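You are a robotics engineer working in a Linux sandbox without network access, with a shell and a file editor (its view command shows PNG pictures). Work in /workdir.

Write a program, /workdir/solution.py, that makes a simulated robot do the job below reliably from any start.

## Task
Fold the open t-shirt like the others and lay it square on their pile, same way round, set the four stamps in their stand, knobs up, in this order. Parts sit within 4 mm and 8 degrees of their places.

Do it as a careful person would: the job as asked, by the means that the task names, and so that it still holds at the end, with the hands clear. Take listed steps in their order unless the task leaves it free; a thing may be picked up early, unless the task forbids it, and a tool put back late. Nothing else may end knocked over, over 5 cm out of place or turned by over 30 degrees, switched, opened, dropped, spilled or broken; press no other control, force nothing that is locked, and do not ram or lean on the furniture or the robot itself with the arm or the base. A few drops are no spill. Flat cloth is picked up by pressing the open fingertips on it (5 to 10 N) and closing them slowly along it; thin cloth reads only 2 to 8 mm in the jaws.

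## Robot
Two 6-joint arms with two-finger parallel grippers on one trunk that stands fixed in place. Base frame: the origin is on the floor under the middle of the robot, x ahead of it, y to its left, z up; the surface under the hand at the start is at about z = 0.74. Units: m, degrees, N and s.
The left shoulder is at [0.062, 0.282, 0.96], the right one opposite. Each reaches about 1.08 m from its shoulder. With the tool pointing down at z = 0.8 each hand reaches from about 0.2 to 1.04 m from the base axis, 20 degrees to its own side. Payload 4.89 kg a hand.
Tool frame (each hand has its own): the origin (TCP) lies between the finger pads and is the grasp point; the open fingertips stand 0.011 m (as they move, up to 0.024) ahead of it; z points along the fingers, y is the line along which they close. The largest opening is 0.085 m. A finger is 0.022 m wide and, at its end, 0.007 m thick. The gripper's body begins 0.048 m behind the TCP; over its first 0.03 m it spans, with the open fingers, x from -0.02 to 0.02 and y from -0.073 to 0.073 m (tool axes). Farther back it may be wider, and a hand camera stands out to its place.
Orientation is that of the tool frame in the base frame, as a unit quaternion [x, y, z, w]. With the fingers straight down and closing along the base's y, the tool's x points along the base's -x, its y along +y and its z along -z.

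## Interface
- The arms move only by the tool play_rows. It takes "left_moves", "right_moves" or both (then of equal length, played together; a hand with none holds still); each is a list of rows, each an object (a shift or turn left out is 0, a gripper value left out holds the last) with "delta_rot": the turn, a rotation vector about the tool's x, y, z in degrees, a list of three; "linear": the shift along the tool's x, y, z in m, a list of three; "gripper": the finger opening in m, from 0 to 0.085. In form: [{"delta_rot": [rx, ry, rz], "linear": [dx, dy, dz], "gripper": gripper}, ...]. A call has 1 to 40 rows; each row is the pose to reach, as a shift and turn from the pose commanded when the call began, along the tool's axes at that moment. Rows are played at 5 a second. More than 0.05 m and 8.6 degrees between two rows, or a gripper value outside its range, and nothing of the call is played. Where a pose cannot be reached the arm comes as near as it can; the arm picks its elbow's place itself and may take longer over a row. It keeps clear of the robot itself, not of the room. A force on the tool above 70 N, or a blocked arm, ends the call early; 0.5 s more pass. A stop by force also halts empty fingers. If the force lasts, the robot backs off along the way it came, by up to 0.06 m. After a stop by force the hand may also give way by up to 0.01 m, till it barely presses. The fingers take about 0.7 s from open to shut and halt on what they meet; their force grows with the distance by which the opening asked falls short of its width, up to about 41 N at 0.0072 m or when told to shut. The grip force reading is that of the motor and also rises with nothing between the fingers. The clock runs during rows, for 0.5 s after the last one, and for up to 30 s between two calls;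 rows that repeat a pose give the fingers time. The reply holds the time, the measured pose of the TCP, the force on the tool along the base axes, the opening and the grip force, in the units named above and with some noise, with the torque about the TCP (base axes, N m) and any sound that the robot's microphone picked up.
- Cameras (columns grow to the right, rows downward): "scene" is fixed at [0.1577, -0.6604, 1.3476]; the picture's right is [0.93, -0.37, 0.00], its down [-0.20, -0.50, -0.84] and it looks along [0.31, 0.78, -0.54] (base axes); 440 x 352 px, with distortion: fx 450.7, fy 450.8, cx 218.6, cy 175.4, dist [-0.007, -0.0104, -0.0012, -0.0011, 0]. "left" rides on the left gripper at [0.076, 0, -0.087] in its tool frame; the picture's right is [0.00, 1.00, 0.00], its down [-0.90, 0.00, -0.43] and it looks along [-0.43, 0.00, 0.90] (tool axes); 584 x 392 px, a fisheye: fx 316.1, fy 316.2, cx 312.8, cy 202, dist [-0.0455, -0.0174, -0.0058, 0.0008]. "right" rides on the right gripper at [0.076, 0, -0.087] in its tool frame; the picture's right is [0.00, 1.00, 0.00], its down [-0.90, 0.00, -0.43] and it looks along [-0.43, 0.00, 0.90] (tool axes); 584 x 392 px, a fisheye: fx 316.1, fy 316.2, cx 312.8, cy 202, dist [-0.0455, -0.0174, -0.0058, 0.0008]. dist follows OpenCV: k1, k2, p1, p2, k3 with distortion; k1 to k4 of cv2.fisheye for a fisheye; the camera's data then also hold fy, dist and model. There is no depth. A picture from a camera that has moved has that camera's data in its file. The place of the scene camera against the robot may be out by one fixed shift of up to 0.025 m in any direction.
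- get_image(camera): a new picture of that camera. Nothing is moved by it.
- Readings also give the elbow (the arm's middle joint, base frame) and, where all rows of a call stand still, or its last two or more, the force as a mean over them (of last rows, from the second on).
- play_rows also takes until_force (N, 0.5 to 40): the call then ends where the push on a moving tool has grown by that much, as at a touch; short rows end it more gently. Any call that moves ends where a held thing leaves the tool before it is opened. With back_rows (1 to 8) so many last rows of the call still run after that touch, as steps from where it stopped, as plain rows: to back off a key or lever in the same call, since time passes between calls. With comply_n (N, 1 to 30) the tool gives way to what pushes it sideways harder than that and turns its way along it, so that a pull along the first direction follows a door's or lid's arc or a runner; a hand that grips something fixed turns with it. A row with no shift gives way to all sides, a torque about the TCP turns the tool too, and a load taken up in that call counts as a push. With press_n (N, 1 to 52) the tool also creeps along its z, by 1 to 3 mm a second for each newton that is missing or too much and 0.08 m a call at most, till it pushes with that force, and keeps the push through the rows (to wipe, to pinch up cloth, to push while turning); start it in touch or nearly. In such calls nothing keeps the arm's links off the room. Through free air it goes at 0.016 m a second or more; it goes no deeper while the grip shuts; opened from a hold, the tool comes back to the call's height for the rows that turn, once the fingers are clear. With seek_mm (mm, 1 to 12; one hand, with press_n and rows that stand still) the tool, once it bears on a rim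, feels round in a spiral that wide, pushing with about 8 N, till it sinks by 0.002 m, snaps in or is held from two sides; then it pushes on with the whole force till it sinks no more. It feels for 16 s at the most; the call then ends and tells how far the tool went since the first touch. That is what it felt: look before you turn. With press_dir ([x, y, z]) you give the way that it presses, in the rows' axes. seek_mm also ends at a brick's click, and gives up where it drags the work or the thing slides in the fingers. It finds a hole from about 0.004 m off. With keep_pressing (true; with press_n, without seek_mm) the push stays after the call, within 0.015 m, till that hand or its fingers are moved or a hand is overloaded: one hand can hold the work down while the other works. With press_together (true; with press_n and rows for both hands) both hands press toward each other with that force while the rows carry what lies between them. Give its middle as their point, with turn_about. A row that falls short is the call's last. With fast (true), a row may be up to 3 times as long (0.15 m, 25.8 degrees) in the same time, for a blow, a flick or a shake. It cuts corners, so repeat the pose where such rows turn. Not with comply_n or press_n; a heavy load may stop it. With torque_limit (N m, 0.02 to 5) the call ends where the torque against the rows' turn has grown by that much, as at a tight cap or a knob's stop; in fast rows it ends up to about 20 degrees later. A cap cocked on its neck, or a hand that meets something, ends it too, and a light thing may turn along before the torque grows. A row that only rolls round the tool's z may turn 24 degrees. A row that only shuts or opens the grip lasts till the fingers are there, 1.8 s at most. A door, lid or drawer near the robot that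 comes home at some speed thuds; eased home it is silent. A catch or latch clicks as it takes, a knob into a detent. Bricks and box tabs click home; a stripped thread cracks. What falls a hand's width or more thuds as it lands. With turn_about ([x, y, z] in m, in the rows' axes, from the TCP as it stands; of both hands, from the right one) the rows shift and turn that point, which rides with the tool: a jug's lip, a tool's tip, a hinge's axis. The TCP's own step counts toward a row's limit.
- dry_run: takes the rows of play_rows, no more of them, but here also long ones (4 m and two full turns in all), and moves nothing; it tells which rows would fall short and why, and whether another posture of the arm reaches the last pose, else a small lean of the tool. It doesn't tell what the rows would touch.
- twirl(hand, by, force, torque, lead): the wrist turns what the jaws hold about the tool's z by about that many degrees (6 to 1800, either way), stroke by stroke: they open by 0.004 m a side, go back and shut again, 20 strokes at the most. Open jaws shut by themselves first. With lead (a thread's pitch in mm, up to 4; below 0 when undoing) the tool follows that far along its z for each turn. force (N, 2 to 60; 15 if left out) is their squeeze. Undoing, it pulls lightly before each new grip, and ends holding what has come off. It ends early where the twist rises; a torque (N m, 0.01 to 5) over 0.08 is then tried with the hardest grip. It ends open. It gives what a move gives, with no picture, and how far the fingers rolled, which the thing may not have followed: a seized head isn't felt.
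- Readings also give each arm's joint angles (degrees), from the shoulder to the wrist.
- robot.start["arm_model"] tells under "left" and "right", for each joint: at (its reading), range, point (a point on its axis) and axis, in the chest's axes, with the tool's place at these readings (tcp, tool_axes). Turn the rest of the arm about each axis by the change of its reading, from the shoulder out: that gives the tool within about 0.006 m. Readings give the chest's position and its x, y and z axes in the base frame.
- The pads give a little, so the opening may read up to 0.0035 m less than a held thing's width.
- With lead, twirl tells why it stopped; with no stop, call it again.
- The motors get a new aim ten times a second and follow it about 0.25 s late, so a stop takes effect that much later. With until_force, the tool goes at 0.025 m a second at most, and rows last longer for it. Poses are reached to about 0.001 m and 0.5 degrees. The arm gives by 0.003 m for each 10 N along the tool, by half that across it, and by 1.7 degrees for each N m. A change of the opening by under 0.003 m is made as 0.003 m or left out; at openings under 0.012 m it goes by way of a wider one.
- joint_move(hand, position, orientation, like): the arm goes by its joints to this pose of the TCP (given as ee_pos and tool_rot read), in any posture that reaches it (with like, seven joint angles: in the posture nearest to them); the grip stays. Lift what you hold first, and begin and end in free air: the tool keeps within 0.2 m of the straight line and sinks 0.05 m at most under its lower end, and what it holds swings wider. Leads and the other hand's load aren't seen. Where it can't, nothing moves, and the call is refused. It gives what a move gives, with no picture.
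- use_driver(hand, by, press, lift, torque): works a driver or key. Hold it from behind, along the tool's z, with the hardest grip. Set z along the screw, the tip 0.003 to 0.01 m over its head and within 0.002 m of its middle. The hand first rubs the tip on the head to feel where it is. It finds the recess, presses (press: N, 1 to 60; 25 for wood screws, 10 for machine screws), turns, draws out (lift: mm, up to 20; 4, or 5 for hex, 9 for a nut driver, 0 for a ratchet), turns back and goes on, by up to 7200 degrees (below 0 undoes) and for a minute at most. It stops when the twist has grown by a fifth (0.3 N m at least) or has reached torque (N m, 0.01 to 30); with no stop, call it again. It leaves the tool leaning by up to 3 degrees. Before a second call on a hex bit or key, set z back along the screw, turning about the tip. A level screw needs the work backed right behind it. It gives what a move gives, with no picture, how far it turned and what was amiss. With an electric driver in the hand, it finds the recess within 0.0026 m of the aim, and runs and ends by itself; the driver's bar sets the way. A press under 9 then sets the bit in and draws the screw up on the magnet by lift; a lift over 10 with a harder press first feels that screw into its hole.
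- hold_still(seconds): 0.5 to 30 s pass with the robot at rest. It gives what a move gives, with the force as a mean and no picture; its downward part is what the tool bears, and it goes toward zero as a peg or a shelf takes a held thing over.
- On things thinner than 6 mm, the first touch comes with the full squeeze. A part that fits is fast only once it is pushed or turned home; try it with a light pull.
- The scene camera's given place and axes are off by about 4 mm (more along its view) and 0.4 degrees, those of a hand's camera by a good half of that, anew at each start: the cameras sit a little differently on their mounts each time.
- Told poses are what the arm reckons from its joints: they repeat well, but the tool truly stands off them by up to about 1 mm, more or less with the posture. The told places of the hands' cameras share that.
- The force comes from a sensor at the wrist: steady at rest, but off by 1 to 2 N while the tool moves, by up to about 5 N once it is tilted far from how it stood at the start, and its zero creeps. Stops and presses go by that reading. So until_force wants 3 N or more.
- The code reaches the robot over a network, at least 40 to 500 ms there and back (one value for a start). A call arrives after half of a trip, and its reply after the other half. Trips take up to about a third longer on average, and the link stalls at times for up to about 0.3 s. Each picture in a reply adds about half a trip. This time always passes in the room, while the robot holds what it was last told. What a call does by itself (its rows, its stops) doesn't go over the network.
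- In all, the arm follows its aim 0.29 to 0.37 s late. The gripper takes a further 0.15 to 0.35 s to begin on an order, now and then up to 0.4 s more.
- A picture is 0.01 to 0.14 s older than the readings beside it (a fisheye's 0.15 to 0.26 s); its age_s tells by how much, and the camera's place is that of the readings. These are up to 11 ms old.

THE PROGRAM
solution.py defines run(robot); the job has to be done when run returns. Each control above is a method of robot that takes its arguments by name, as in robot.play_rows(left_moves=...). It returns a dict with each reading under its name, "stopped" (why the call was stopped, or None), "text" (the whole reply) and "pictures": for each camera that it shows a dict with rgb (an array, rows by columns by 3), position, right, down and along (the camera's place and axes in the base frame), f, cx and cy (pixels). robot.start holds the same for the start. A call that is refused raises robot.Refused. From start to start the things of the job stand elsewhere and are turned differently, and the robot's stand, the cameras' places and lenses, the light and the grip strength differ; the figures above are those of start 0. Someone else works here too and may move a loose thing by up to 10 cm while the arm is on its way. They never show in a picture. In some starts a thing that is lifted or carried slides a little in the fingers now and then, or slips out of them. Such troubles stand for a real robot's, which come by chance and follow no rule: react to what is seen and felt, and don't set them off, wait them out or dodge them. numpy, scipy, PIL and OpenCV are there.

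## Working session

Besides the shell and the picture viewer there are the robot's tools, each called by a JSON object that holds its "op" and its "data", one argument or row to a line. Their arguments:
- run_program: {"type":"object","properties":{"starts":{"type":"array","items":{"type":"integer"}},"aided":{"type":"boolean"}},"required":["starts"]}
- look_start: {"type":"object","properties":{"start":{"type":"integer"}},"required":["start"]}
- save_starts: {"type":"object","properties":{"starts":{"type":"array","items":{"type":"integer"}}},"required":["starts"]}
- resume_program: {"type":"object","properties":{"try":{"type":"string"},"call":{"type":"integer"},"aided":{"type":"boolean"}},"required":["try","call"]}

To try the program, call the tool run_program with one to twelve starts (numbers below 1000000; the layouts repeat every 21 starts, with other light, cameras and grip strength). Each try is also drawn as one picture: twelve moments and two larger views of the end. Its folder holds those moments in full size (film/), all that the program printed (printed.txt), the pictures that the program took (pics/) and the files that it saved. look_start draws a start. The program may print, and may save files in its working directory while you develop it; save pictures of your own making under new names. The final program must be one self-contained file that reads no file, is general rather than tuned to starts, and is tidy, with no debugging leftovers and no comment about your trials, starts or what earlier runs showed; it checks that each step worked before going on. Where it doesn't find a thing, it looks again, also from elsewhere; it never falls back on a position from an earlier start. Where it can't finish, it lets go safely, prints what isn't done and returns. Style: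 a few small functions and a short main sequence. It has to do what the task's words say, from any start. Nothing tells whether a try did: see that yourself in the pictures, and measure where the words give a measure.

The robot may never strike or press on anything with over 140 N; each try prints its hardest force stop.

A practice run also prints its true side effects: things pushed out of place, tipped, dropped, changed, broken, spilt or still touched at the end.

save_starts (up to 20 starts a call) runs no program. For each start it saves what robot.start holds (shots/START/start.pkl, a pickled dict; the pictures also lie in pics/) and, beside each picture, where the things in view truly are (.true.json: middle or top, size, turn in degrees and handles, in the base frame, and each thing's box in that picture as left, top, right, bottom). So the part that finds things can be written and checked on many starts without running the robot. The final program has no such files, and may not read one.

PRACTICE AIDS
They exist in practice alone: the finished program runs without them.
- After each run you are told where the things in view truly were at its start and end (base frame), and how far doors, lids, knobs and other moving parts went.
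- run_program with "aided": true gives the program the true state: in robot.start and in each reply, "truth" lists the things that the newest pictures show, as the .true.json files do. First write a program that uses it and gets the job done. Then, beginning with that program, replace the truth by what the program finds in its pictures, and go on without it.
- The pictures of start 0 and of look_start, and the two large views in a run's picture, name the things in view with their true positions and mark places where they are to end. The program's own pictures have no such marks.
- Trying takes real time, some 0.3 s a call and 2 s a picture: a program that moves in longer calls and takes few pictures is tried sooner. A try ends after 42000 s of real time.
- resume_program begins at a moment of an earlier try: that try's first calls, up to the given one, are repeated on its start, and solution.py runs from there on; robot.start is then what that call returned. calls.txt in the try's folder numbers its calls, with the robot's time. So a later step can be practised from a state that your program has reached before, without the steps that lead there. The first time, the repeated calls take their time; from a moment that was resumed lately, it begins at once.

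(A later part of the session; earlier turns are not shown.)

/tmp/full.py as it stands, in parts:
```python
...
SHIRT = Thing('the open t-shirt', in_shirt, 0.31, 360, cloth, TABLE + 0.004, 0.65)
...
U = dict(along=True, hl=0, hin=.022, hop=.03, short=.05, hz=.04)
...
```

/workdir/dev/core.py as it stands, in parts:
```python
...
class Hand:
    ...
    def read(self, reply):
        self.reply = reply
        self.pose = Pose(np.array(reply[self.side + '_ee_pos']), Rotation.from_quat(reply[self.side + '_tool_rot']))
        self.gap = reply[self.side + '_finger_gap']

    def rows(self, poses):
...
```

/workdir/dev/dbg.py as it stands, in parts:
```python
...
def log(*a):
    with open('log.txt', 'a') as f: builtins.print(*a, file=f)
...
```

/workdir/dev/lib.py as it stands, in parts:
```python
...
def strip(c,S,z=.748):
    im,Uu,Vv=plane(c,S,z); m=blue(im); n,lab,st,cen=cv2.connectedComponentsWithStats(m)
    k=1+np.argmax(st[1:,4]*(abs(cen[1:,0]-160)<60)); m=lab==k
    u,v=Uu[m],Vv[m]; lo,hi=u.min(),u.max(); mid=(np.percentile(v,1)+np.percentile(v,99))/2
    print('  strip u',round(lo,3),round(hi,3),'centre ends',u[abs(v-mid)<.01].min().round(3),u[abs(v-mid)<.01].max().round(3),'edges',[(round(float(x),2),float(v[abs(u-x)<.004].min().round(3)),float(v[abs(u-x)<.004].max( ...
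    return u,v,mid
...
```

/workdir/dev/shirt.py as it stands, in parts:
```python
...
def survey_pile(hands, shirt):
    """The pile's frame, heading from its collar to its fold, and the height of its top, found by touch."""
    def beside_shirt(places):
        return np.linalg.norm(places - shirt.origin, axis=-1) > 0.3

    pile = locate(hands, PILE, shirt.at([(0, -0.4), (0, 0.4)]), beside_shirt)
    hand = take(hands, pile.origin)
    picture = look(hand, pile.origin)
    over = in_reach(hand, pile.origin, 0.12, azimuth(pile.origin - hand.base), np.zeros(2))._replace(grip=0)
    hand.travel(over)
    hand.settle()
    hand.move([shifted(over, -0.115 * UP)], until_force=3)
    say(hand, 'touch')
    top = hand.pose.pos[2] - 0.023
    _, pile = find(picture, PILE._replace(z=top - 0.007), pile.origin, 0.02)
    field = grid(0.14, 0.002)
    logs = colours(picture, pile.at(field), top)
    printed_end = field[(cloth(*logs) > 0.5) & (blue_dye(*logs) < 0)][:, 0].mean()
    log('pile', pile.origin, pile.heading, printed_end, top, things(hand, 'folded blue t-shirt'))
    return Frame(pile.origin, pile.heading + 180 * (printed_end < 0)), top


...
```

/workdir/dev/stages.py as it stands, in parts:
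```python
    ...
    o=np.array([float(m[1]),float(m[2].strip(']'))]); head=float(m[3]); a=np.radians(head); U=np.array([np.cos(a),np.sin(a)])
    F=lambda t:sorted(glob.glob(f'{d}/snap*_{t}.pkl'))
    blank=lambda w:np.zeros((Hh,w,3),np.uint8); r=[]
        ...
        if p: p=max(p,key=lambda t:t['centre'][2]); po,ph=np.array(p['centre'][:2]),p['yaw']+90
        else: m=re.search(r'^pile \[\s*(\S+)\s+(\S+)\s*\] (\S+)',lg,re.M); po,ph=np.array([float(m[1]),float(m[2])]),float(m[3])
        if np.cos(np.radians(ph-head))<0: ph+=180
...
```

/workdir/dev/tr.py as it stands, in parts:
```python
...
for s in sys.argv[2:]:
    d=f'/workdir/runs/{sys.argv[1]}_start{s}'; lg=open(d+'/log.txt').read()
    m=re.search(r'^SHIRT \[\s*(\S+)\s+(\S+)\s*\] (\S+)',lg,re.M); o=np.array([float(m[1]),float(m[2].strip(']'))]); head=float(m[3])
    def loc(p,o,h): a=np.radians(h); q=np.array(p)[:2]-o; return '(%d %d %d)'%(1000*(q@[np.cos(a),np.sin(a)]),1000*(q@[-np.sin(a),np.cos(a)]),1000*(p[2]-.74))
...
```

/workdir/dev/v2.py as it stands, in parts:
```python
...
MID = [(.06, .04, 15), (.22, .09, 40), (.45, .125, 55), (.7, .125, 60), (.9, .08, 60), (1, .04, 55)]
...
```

View /workdir/out/m1.png

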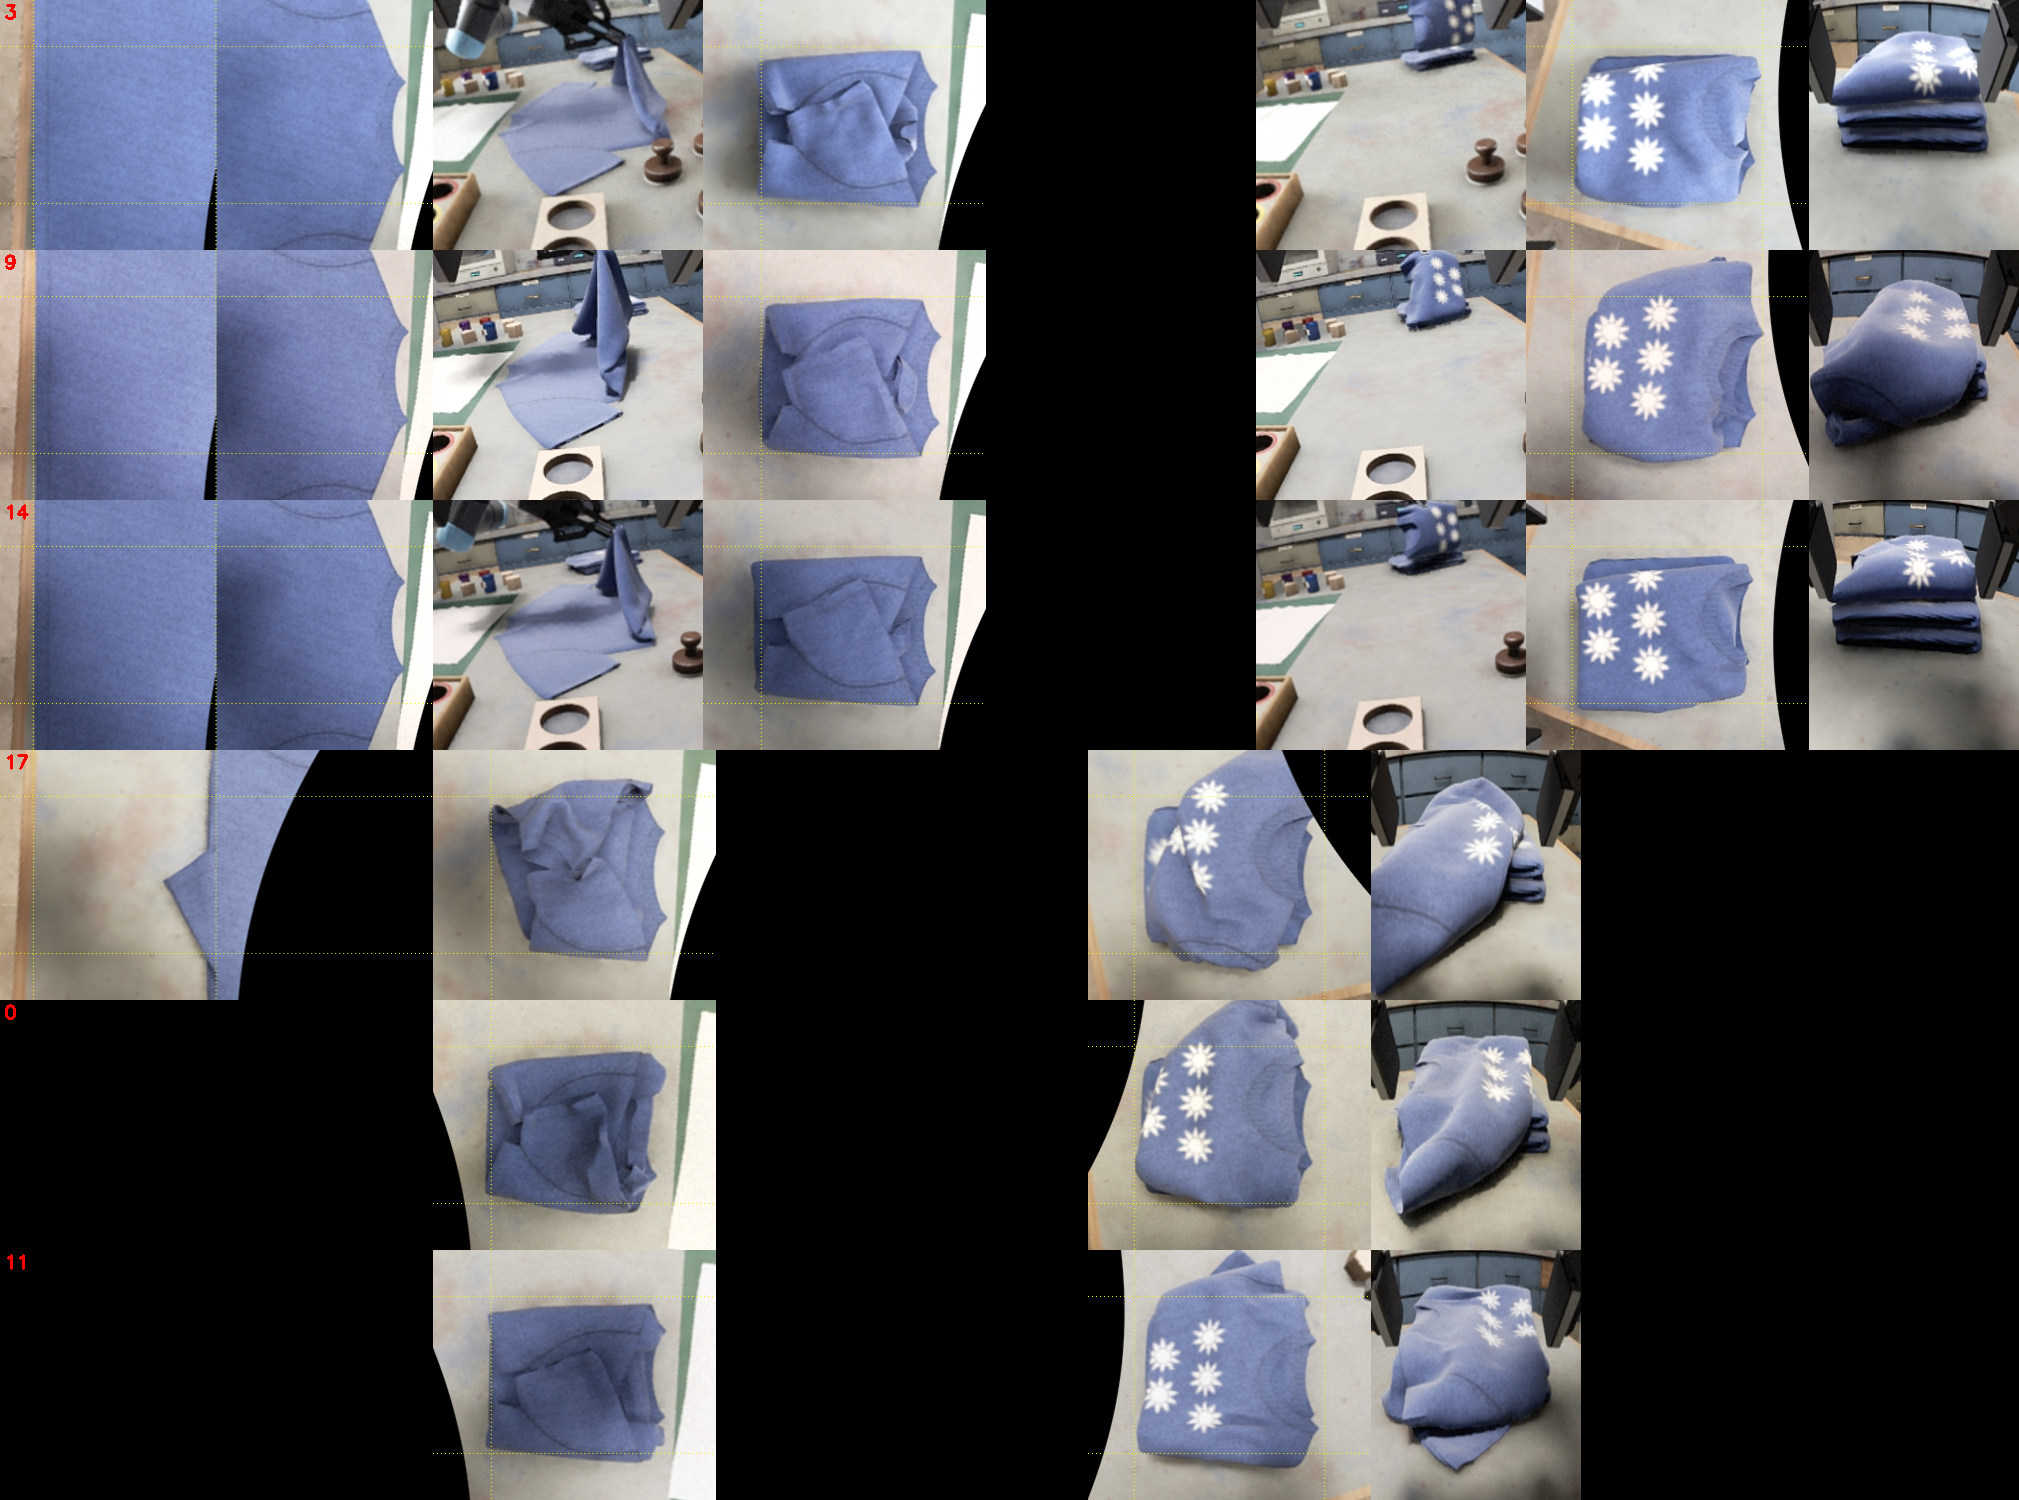

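View /workdir/out/m.png

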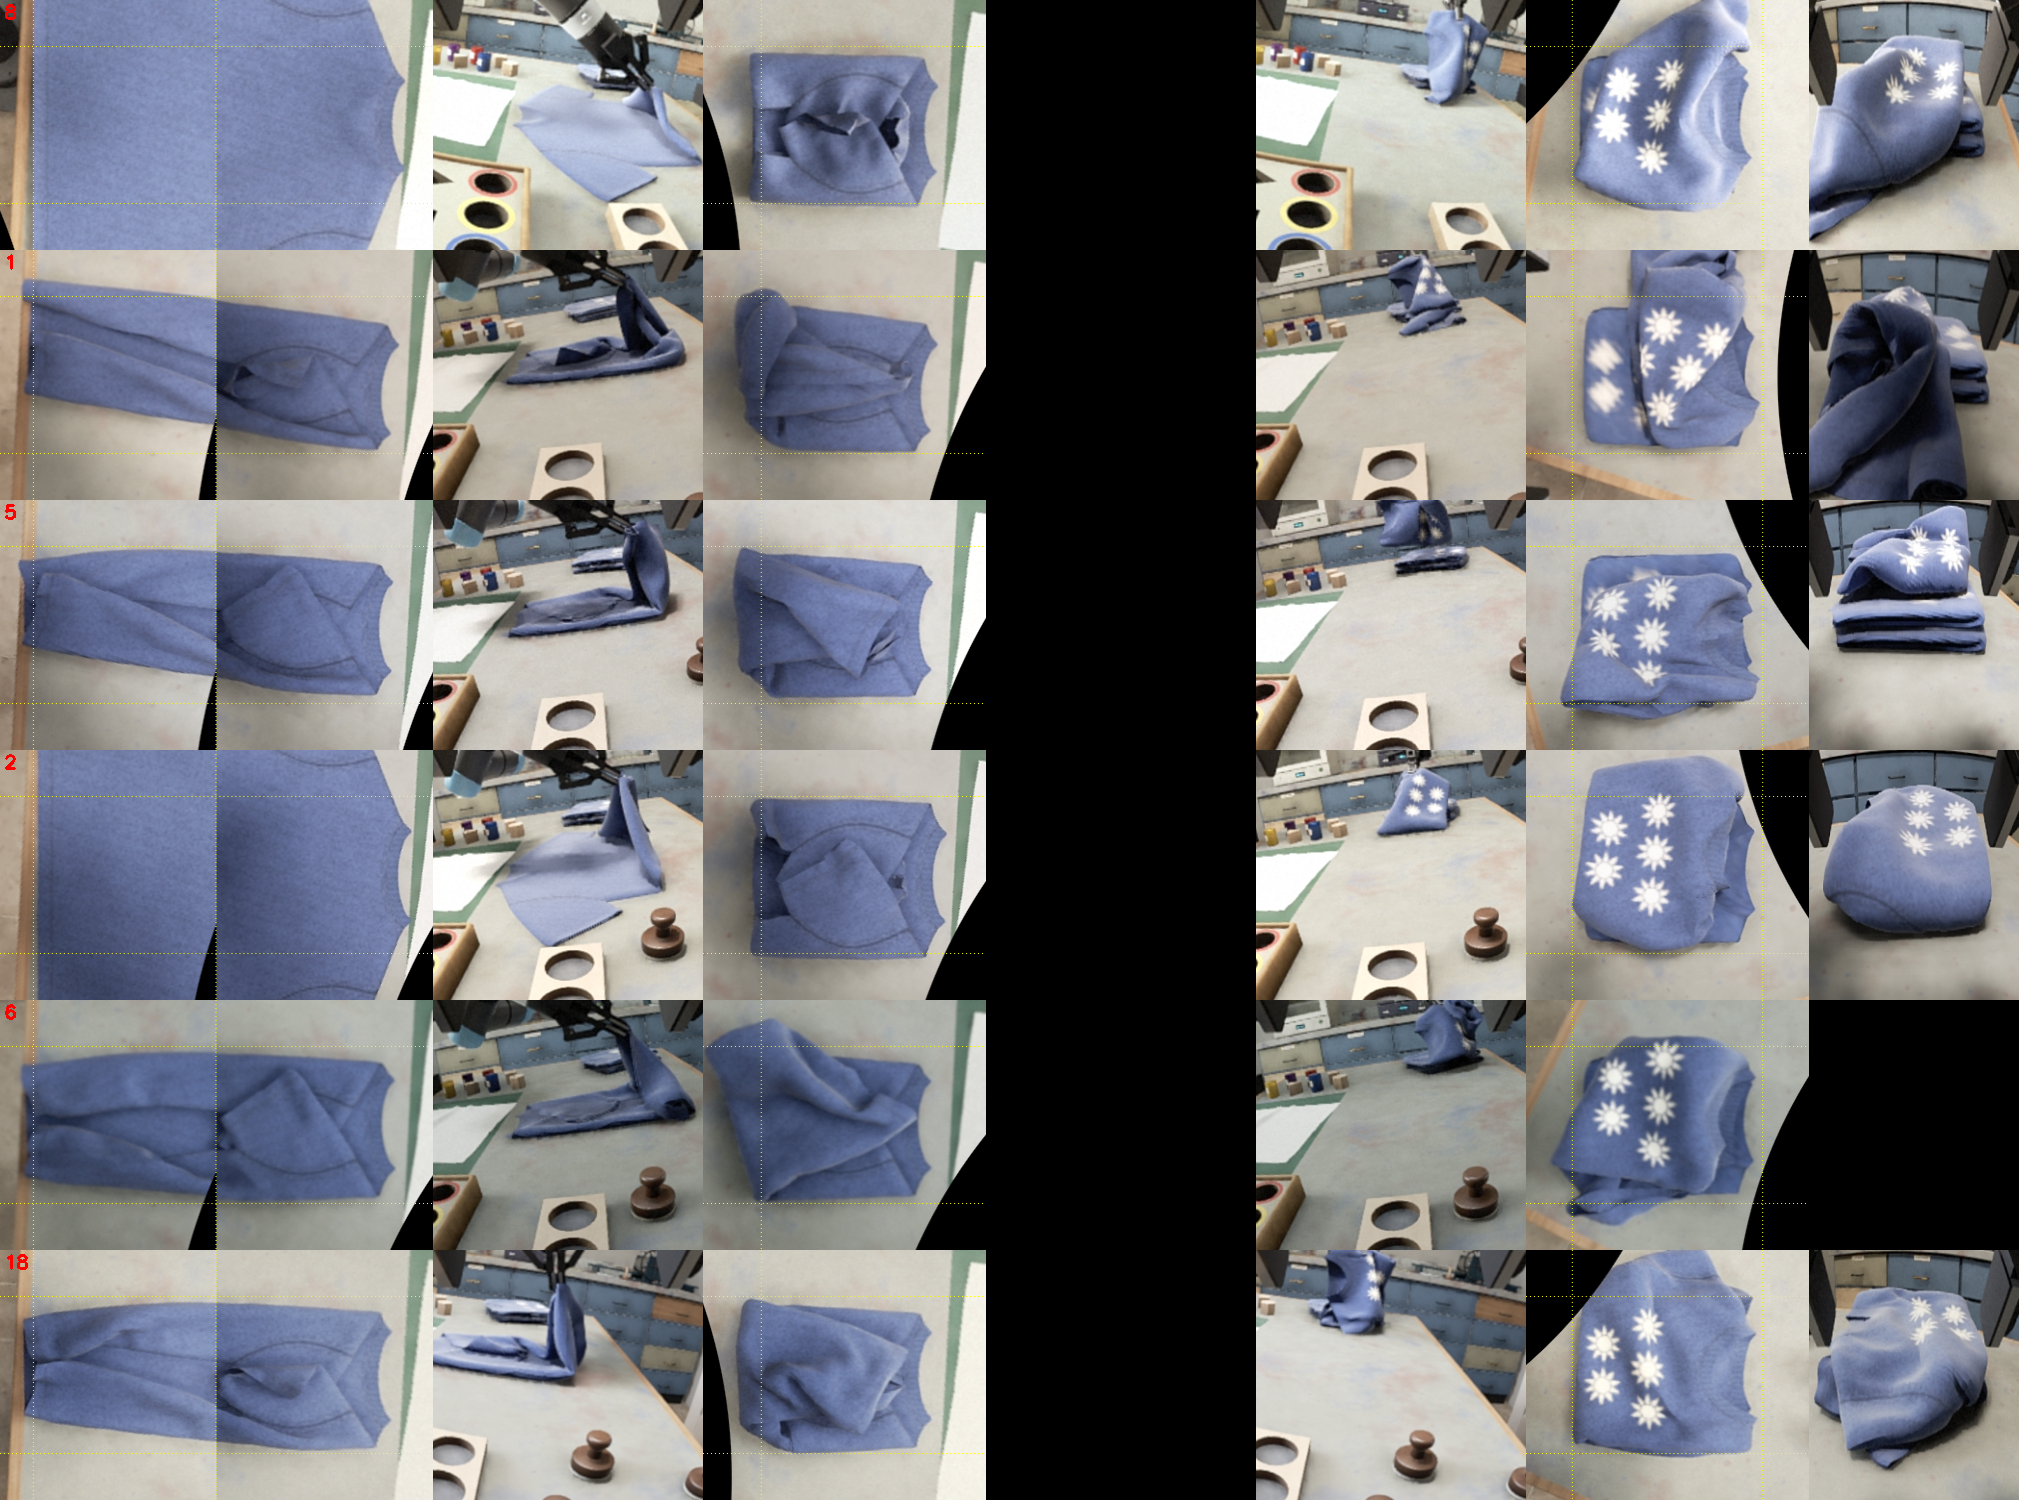

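```bash
cd /workdir
cp dev/shirt.py dev/shirt_023.py; cp dev/v2.py dev/v2_023.py; for s in 3 14; do cat runs/023_start$s/log.txt | cut -c1-420; ls runs/023_start$s; done; cat dev/snaps.py
```

```text
  sighting the open t-shirt [0.751  0.2505] 0.74 [0.7535 0.2495] 183.0
SHIRT [0.7535 0.2495] 183.0
  sighting the pile [0.7326 0.649 ] 0.86 [0.7911 0.678 ] 13.5
  confirm 0.87 [0.7896 0.685 ] 18.0
SHORT 0.0379 0.0 [0.7896 0.685  0.768 ] t: 29.3 left joints allow a turn about the tool's z of: [160.0, -180.0] stopped in row 3 (left hand): the force on the tool changed by as much as was asked; the commanded pose now lies on the row's line, as far along as the tool got
touch t 29.3 p [0.7892, 0.6848, 0.8059] F [0.2, -0.1, 0.0] gap 0.0 gf 25.9 stopped in row 3 (left hand): the force on the tool changed by as much as was asked; the commanded pose now lies on the row's line, as far along as the tool got
pile [0.7896 0.6835] 18.0 0.045942546583850934 0.7828999999999999 [{'centre': [0.791, 0.684, 0.771], 'yaw': 107.0, 'tilt': 0}, {'centre': [0.793, 0.676, 0.75], 'yaw': 104.0, 'tilt': 0}]
extent -0.22 0.226 -0.001 [(-0.2, -0.164, 0.16), (-0.1, -0.164, 0.16), (-0.0, -0.162, 0.16), (0.09, -0.242, 0.24), (0.19, -0.144, 0.142)] [{'centre': [0.744, 0.25, 0.742], 'corners': [[0.966, 0.428, 0.742], [0.616, 0.496, 0.743], [0.642, -0.008, 0.743], [0.984, 0.096, 0.742]], 'top_z': 0.748, 'own_corners': [[0.966, 0.428, 0.742], [0.984, 0.096, 0.742], [0.642, -0.008, 0.743], [0.616, 0.496, 0.743]], 'neck': [0.541, 
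pinch t 52.5 p [0.9499, 0.2635, 0.7671] F [0.9, -0.1, 6.3] gap 0.0036 gf 34.8 None
over t 60.2 p [0.5632, 0.2399, 0.7977] F [3.1, -0.6, 0.1] gap 0.0032 gf 34.5 None
cuff [0.104 0.252]
pinch t 75.9 p [0.6779, 0.0236, 0.7671] F [-1.4, 0.9, 7.1] gap 0.0036 gf 24.4 None
over t 79.3 p [0.6456, 0.2777, 0.7957] F [-2.2, -1.5, -2.8] gap 0.0032 gf 23.2 None
cuff [0.174 0.102]
cuff [ 0.104 -0.248]
pinch t 97.9 p [0.6548, 0.4629, 0.7669] F [-1.6, -1.1, 7.0] gap 0.0036 gf 22.8 None
over t 101.4 p [0.6496, 0.2104, 0.7952] F [2.1, 0.7, 2.7] gap 0.0032 gf 21.9 None
cuff [ 0.172 -0.096]
extent -0.004 0.21 -0.003 [(0.02, -0.086, 0.078), (0.06, -0.09, 0.082), (0.1, -0.092, 0.084), (0.13, -0.094, 0.086), (0.17, -0.096, 0.088)] [{'centre': [0.665, 0.248, 0.755], 'corners': [[0.754, 0.332, 0.751], [0.557, 0.334, 0.747], [0.564, 0.152, 0.745], [0.759, 0.172, 0.752]], 'top_z': 0.795, 'own_corners': [[0.698, 0.285, 0.751], [0.708, 0.228, 0.757], [0.627, 0.261, 0.768], [0.628, 0.2, 0.774]], 'neck': [0.555, 0
fold grip t 119.9 p [0.6492, 0.1829, 0.7688] F [2.6, -2.4, 14.1] gap 0.0101 gf 34.8 None
hang t 126.9 p [0.8078, 0.6118, 0.971] F [-0.6, -0.4, -1.9] gap 0.0088 gf 31.2 None
laid t 130.2 p [0.7577, 0.7666, 0.8133] F [-1.3, -1.3, -2.9] gap 0.0088 gf 31.1 None
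END [{'centre': [0.792, 0.695, 0.8], 'corners': [[0.855, 0.792, 0.797], [0.687, 0.746, 0.795], [0.713, 0.577, 0.798], [0.903, 0.657, 0.803]], 'top_z': 0.83, 'own_corners': [[0.835, 0.662, 0.792], [0.816, 0.726, 0.792], [0.764, 0.68, 0.794], [0.742, 0.749, 0.795]], 'neck': [0.704, 0.647, 0.794]}] [{'centre': [0.791, 0.684, 0.771], 'yaw': 107.0, 'tilt': 0}, {'centre': [0.793, 0.676, 0.75], 'yaw': 104.0, 'tilt': 0}]
pat t 145.3 p [0.87, 0.6474, 0.8123] F [0.1, 0.4, 2.8] gap 0.0605 gf 0.7 None
pat t 148.6 p [0.851, 0.7047, 0.8121] F [0.2, -0.4, 3.2] gap 0.0605 gf 0.9 None
pat t 151.9 p [0.8322, 0.7619, 0.8138] F [-0.4, 0.2, 5.9] gap 0.0608 gf 1.4 None
pat t 155.1 p [0.7613, 0.7386, 0.8144] F [0.5, -1.2, 6.3] gap 0.0608 gf 1.8 None
pat t 158.3 p [0.78, 0.6808, 0.8127] F [0.2, -0.4, 4.7] gap 0.0605 gf 1.1 None
pat t 161.6 p [0.7985, 0.6239, 0.8126] F [0.3, -0.5, 5.2] gap 0.0608 gf 0.6 None
FIN [{'centre': [0.792, 0.695, 0.796], 'corners': [[0.864, 0.794, 0.797], [0.685, 0.746, 0.793], [0.716, 0.574, 0.793], [0.903, 0.656, 0.799]], 'top_z': 0.821, 'own_corners': [[0.836, 0.664, 0.792], [0.815, 0.726, 0.79], [0.766, 0.678, 0.788], [0.739, 0.751, 0.784]], 'neck': [0.7, 0.641, 0.794]}] [{'centre': [0.791, 0.684, 0.771], 'yaw': 107.0, 'tilt': 0}, {'centre': [0.793, 0.676, 0.75], 'yaw': 104.0, 'tilt': 0}]
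calls.txt
film
film.png
log.txt
pics
printed.txt
snap01_look.pkl
snap02_look.pkl
snap03_look.pkl
snap04_look.pkl
snap05_strip.pkl
snap06_strip.pkl
snap07_wapex.pkl
snap08_half.pkl
snap09_half.pkl
snap10_half.pkl
snap11_half.pkl
snap12_packet.pkl
snap13_wup.pkl
snap14_end.pkl
snap15_sideend.pkl
snap16_fin.pkl
snap17_sidefin.pkl
solution.py
  sighting the open t-shirt [0.754 0.25 ] 0.73 [0.7565 0.2505] 183.0
SHIRT [0.7565 0.2505] 183.0
  sighting the pile [0.7356 0.65  ] 0.85 [0.7611 0.678 ] 26.5
SHORT 0.0372 0.3 [0.7611 0.678  0.768 ] t: 26.2 left joints allow a turn about the tool's z of: [160.0, -180.0] stopped in row 3 (left hand): the force on the tool changed by as much as was asked; the commanded pose now lies on the row's line, as far along as the tool got
touch t 26.2 p [0.7617, 0.6781, 0.8052] F [-0.1, 0.0, -0.3] gap 0.0 gf 22.6 stopped in row 3 (left hand): the force on the tool changed by as much as was asked; the commanded pose now lies on the row's line, as far along as the tool got
pile [0.7611 0.6805] 26.5 0.04519541875447387 0.7822 [{'centre': [0.759, 0.678, 0.771], 'yaw': 112.0, 'tilt': 0}, {'centre': [0.761, 0.675, 0.75], 'yaw': 110.0, 'tilt': 0}]
extent -0.218 0.224 0.0 [(-0.19, -0.162, 0.16), (-0.1, -0.162, 0.16), (-0.0, -0.162, 0.16), (0.09, -0.24, 0.24), (0.18, -0.146, 0.144)] [{'centre': [0.744, 0.25, 0.742], 'corners': [[0.966, 0.428, 0.742], [0.616, 0.496, 0.743], [0.642, -0.008, 0.743], [0.984, 0.096, 0.742]], 'top_z': 0.748, 'own_corners': [[0.966, 0.428, 0.742], [0.984, 0.096, 0.742], [0.642, -0.008, 0.743], [0.616, 0.496, 0.743]], 'neck': [0.541, 0.
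pinch t 49.6 p [0.9509, 0.2632, 0.7668] F [1.9, 0.5, 6.6] gap 0.0041 gf 19.2 None
over t 58.9 p [0.5682, 0.2407, 0.7967] F [3.6, -1.9, 1.0] gap 0.0032 gf 32.0 None
cuff [0.104 0.252]
pinch t 74.8 p [0.6799, 0.0235, 0.7666] F [-0.2, 0.9, 5.5] gap 0.0041 gf 21.5 None
over t 78.4 p [0.6479, 0.2881, 0.7959] F [0.6, -1.8, 0.8] gap 0.0035 gf 21.0 None
cuff [0.16  0.096]
cuff [ 0.106 -0.248]
pinch t 97.6 p [0.6556, 0.4631, 0.7668] F [-0.8, -2.0, 7.1] gap 0.0041 gf 20.2 None
over t 101.1 p [0.6534, 0.2007, 0.7948] F [-0.4, 0.1, 1.0] gap 0.0035 gf 19.7 None
cuff [ 0.166 -0.096]
extent -0.008 0.21 -0.004 [(0.02, -0.084, 0.076), (0.06, -0.088, 0.078), (0.09, -0.09, 0.08), (0.13, -0.092, 0.082), (0.17, -0.094, 0.082)] [{'centre': [0.669, 0.25, 0.756], 'corners': [[0.76, 0.327, 0.755], [0.558, 0.335, 0.747], [0.564, 0.155, 0.749], [0.769, 0.179, 0.764]], 'top_z': 0.793, 'own_corners': [[0.708, 0.276, 0.751], [0.715, 0.241, 0.757], [0.637, 0.303, 0.766], [0.632, 0.199, 0.773]], 'neck': [0.555, 0
fold grip t 120.1 p [0.6559, 0.19, 0.7681] F [1.4, -1.8, 10.9] gap 0.0097 gf 28.3 None
hang t 128.3 p [0.7749, 0.6406, 0.9417] F [2.0, -2.1, -0.5] gap 0.0089 gf 25.4 None
laid t 131.4 p [0.7158, 0.7582, 0.8107] F [1.9, -2.5, 1.3] gap 0.0089 gf 25.6 None
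END [{'centre': [0.762, 0.696, 0.799], 'corners': [[0.816, 0.802, 0.806], [0.643, 0.721, 0.797], [0.694, 0.569, 0.791], [0.873, 0.676, 0.785]], 'top_z': 0.824, 'own_corners': [[0.814, 0.674, 0.791], [0.781, 0.727, 0.789], [0.761, 0.649, 0.8], [0.699, 0.745, 0.792]], 'neck': [0.679, 0.638, 0.783]}] [{'centre': [0.759, 0.678, 0.771], 'yaw': 112.0, 'tilt': 0}, {'centre': [0.762, 0.675, 0.75], 'yaw': 110.0, 'tilt': 0}]
pat t 150.8 p [0.8461, 0.655, 0.812] F [0.5, -0.5, 3.4] gap 0.0605 gf 0.4 None
pat t 154.2 p [0.8191, 0.7091, 0.8114] F [0.2, 0.5, 3.1] gap 0.0605 gf 0.5 None
pat t 157.6 p [0.7924, 0.7633, 0.8134] F [-1.2, -0.2, 7.8] gap 0.0613 gf 2.2 None
pat t 161.2 p [0.7261, 0.7294, 0.8133] F [0.0, 0.7, 6.6] gap 0.0613 gf 1.0 None
pat t 164.6 p [0.7523, 0.6751, 0.8124] F [0.3, 0.1, 4.8] gap 0.0605 gf 0.6 None
pat t 168.0 p [0.7795, 0.6216, 0.8122] F [0.7, -1.0, 5.1] gap 0.0608 gf 0.7 None
FIN [{'centre': [0.762, 0.696, 0.796], 'corners': [[0.811, 0.808, 0.795], [0.641, 0.72, 0.79], [0.696, 0.567, 0.79], [0.873, 0.676, 0.785]], 'top_z': 0.818, 'own_corners': [[0.814, 0.676, 0.791], [0.78, 0.723, 0.791], [0.76, 0.65, 0.797], [0.698, 0.745, 0.786]], 'neck': [0.676, 0.636, 0.784]}] [{'centre': [0.759, 0.678, 0.771], 'yaw': 112.0, 'tilt': 0}, {'centre': [0.762, 0.675, 0.75], 'yaw': 110.0, 'tilt': 0}]
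calls.txt
film
film.png
log.txt
pics
printed.txt
snap01_look.pkl
snap02_look.pkl
snap03_look.pkl
snap04_strip.pkl
snap05_strip.pkl
snap06_wapex.pkl
snap07_half.pkl
snap08_half.pkl
snap09_half.pkl
snap10_half.pkl
snap11_packet.pkl
snap12_wup.pkl
snap13_end.pkl
snap14_sideend.pkl
snap15_fin.pkl
snap16_sidefin.pkl
solution.py
import sys,glob,cv2,numpy as np,pickle
sys.path.insert(0,'/workdir/dev'); from cam import *
# snaps.py cols scale files...   (names with 'top' are drawn top-down)
cols=int(sys.argv[1]); sc=float(sys.argv[2]); ims=[]; W,H=int(584*sc),int(392*sc)
for f in sys.argv[3:]:
    c,tr=pickle.load(open(f,'rb')); im=c['rgb']
    if 'top' in f.split('/')[-1]:
        p=c['position']+c['along']*(.745-c['position'][2])/c['along'][2]
        t=[t for t in tr or [] if t['name']=='blue t-shirt']
        if t: p=t[0]['centre']
        im=ortho(c,p[0]-.26,p[0]+.26,p[1]-.3873,p[1]+.3873,.747,.52/H)
    s=min(W/im.shape[1],H/im.shape[0]); im=cv2.resize(im,None,fx=s,fy=s,interpolation=cv2.INTER_AREA)[:H,:W]
    im=(255*(im/255.)**.8).astype(np.uint8)
    im=cv2.copyMakeBorder(im,0,H-im.shape[0],0,W-im.shape[1],0); cv2.putText(im,f.split('/')[-2][4:]+' '+f.split('/')[-1][4:-4],(5,14),0,.45,(255,255,0),1); ims.append(im)
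while len(ims)%cols: ims.append(ims[0]*0)
cv2.imwrite('/workdir/out/m.png',np.vstack([np.hstack(ims[i:i+cols]) for i in range(0,len(ims),cols)])[...,::-1])
```

View /workdir/runs/023_start3/film.png

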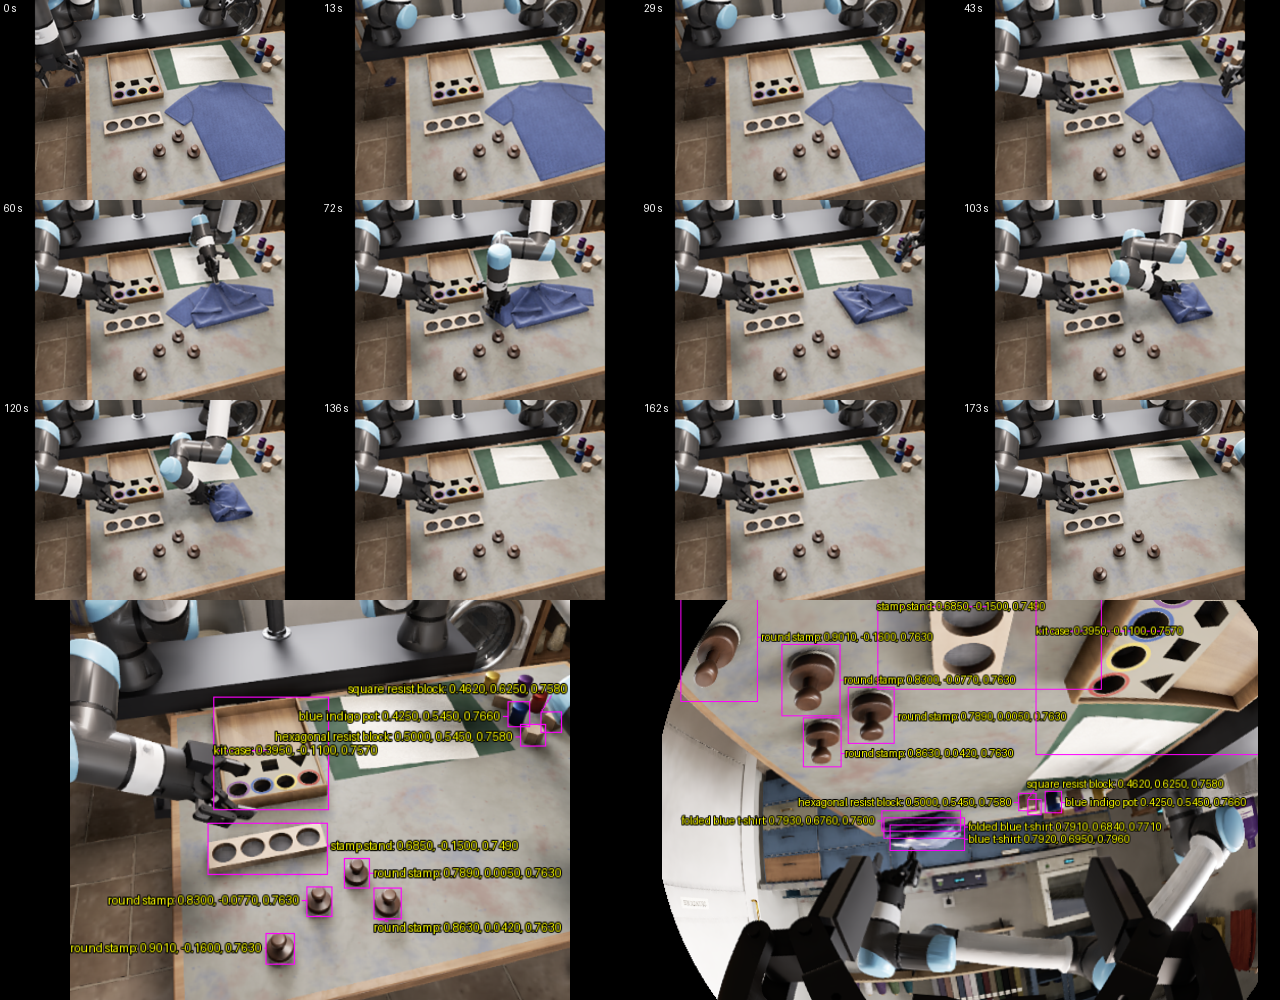

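```bash
cd /workdir; cat > dev/st2.py <<'E'
# st2.py batch starts... : half (2 looks merged) | after 1st sleeve | packet | fin (pile drawn) | side
import sys,glob,cv2,numpy as np,pickle,re
def view(c,o,head,hu,hv,z,res):
    a=np.radians(head); U=np.array([np.cos(a),np.sin(a)]); Vv=np.array([-U[1],U[0]])
    us=np.arange(-hu,hu,res); vs=np.arange(hv,-hv,-res)
    P=o+us[None,:,None]*U+vs[:,None,None]*Vv; P=np.dstack([P,np.full(P.shape[:2],z)])
    r=P-c['position']; x,y,d=(r@np.array(c[k]) for k in('right','down','along')); off=np.hypot(x,y)+1e-9; an=np.arctan2(off,d)
    s=an*np.polyval([*c['dist'][::-1],1],an**2)/off
    im=cv2.remap(c['rgb'],(c['cx']+c['f']*x*s).astype('f4'),(c['cy']+c['fy']*y*s).astype('f4'),cv2.INTER_LINEAR)
    return gam(im)
def L(f): return pickle.load(open(f,'rb'))
def gam(im): return (255*(im/255.)**.8).astype(np.uint8)
import os
res=float(os.environ.get('RES',.001)); Hh=int(np.ceil(.3/res)); rows=[]
def fit(im,w=None):
    s=Hh/im.shape[0]; return cv2.resize(im,(w or int(im.shape[1]*s),Hh),interpolation=cv2.INTER_AREA)
def grid(im,hu,hv,vs=(),us=()):
    for v in vs: y=int((hv-v)/res); im[y,::4]=(255,255,0)
    for u in us: x=int((hu+u)/res); im[::4,x]=(255,255,0)
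    return im
for s in sys.argv[2:]:
    d=f'/workdir/runs/{sys.argv[1]}_start{s}'; lg=open(d+'/log.txt').read()
    m=re.search(r'^SHIRT \[\s*(\S+)\s+(\S+)\s*\] (\S+)',lg,re.M)
    o=np.array([float(m[1]),float(m[2].strip(']'))]); head=float(m[3]); a=np.radians(head); U=np.array([np.cos(a),np.sin(a)])
    F=lambda t:sorted(glob.glob(f'{d}/snap*_{t}.pkl'))
    blank=lambda w:np.zeros((Hh,int(w/res),3),np.uint8); r=[]
    st=F('half')
    if st:
        r.append(fit(grid(view(L(st[0])[0],o+.1*U,head,.17,.27,.75,res),.17,.27,(-.0945,.0945),(-.1,))))
        r.append(fit(grid(view(L(st[min(1,len(st)-1)])[0],o+.1*U,head,.15,.15,.755,res),.15,.15,(-.0945,.0945),(-.1,))))
    else: r+=[blank(.189),blank(.3)]
    pk=F('packet'); r.append(fit(grid(view(L(pk[-1])[0],o+.1*U,head,.15,.15,.76,res),.15,.15,(-.0945,.0945),(-.1,))) if pk else blank(.3))
    f=F('wup'); r.append(fit(gam(L(f[0])[0]['rgb'][::-1,::-1][60:260,230:430])) if f else blank(.3))
    for t in ('end','fin'):
      e=F(t)
      if e:
        c,tr=L(e[-1]); p=[t for t in tr or [] if t['name']=='folded blue t-shirt']
        if p: p=max(p,key=lambda t:t['centre'][2]); po,ph=np.array(p['centre'][:2]),p['yaw']+90
        else: m=re.search(r'^pile \[\s*(\S+)\s+(\S+)\s*\] (\S+)',lg,re.M); po,ph=np.array([float(m[1]),float(m[2])]),float(m[3])
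        if np.cos(np.radians(ph-head))<0: ph+=180
        r.append(fit(grid(view(c,po,ph,.16,.15,.797,res),.16,.15,(-.0945,.0945),(-.1145,.1145))))
      else: r.append(blank(.32))
    sd=F('sidefin') or F('sideend'); r.append(fit(gam(L(sd[-1])[0]['rgb'][::-1,::-1][40:300,160:400])) if sd else blank(.277))
    im=np.hstack(r); cv2.putText(im,s,(4,18),0,.6,(255,0,0),2); rows.append(im)
Wd=max(r.shape[1] for r in rows); rows=[cv2.copyMakeBorder(r,0,0,0,Wd-r.shape[1],0) for r in rows]
cv2.imwrite('/workdir/out/m.png',np.vstack(rows)[...,::-1])
E
python3 dev/st2.py 023 3 14 9 2 8; cat dev/tr.py
```

```text
# tr.py batch starts : true hem corners / cuffs in the shirt frame (strip, packet) and in the pile frame (end)
import sys,glob,pickle,re,numpy as np
np.set_printoptions(precision=3,suppress=True,linewidth=200)
def L(f): return pickle.load(open(f,'rb'))
for s in sys.argv[2:]:
    d=f'/workdir/runs/{sys.argv[1]}_start{s}'; lg=open(d+'/log.txt').read()
    m=re.search(r'^SHIRT \[\s*(\S+)\s+(\S+)\s*\] (\S+)',lg,re.M); o=np.array([float(m[1]),float(m[2].strip(']'))]); head=float(m[3])
    def loc(p,o,h): a=np.radians(h); q=np.array(p)[:2]-o; return '(%d %d %d)'%(1000*(q@[np.cos(a),np.sin(a)]),1000*(q@[-np.sin(a),np.cos(a)]),1000*(p[2]-.74))
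    out=s
    for tag in ('strip','packet'):
        f=sorted(glob.glob(f'{d}/snap*_{tag}.pkl'))
        if not f: continue
        t=[t for t in L(f[-1])[1] or [] if t['name']=='blue t-shirt']
        if t: out+=f' {tag} '+''.join(loc(p,o,head) for p in t[0]['own_corners'][:2 if tag=='packet' else 4])
    print(out)
```

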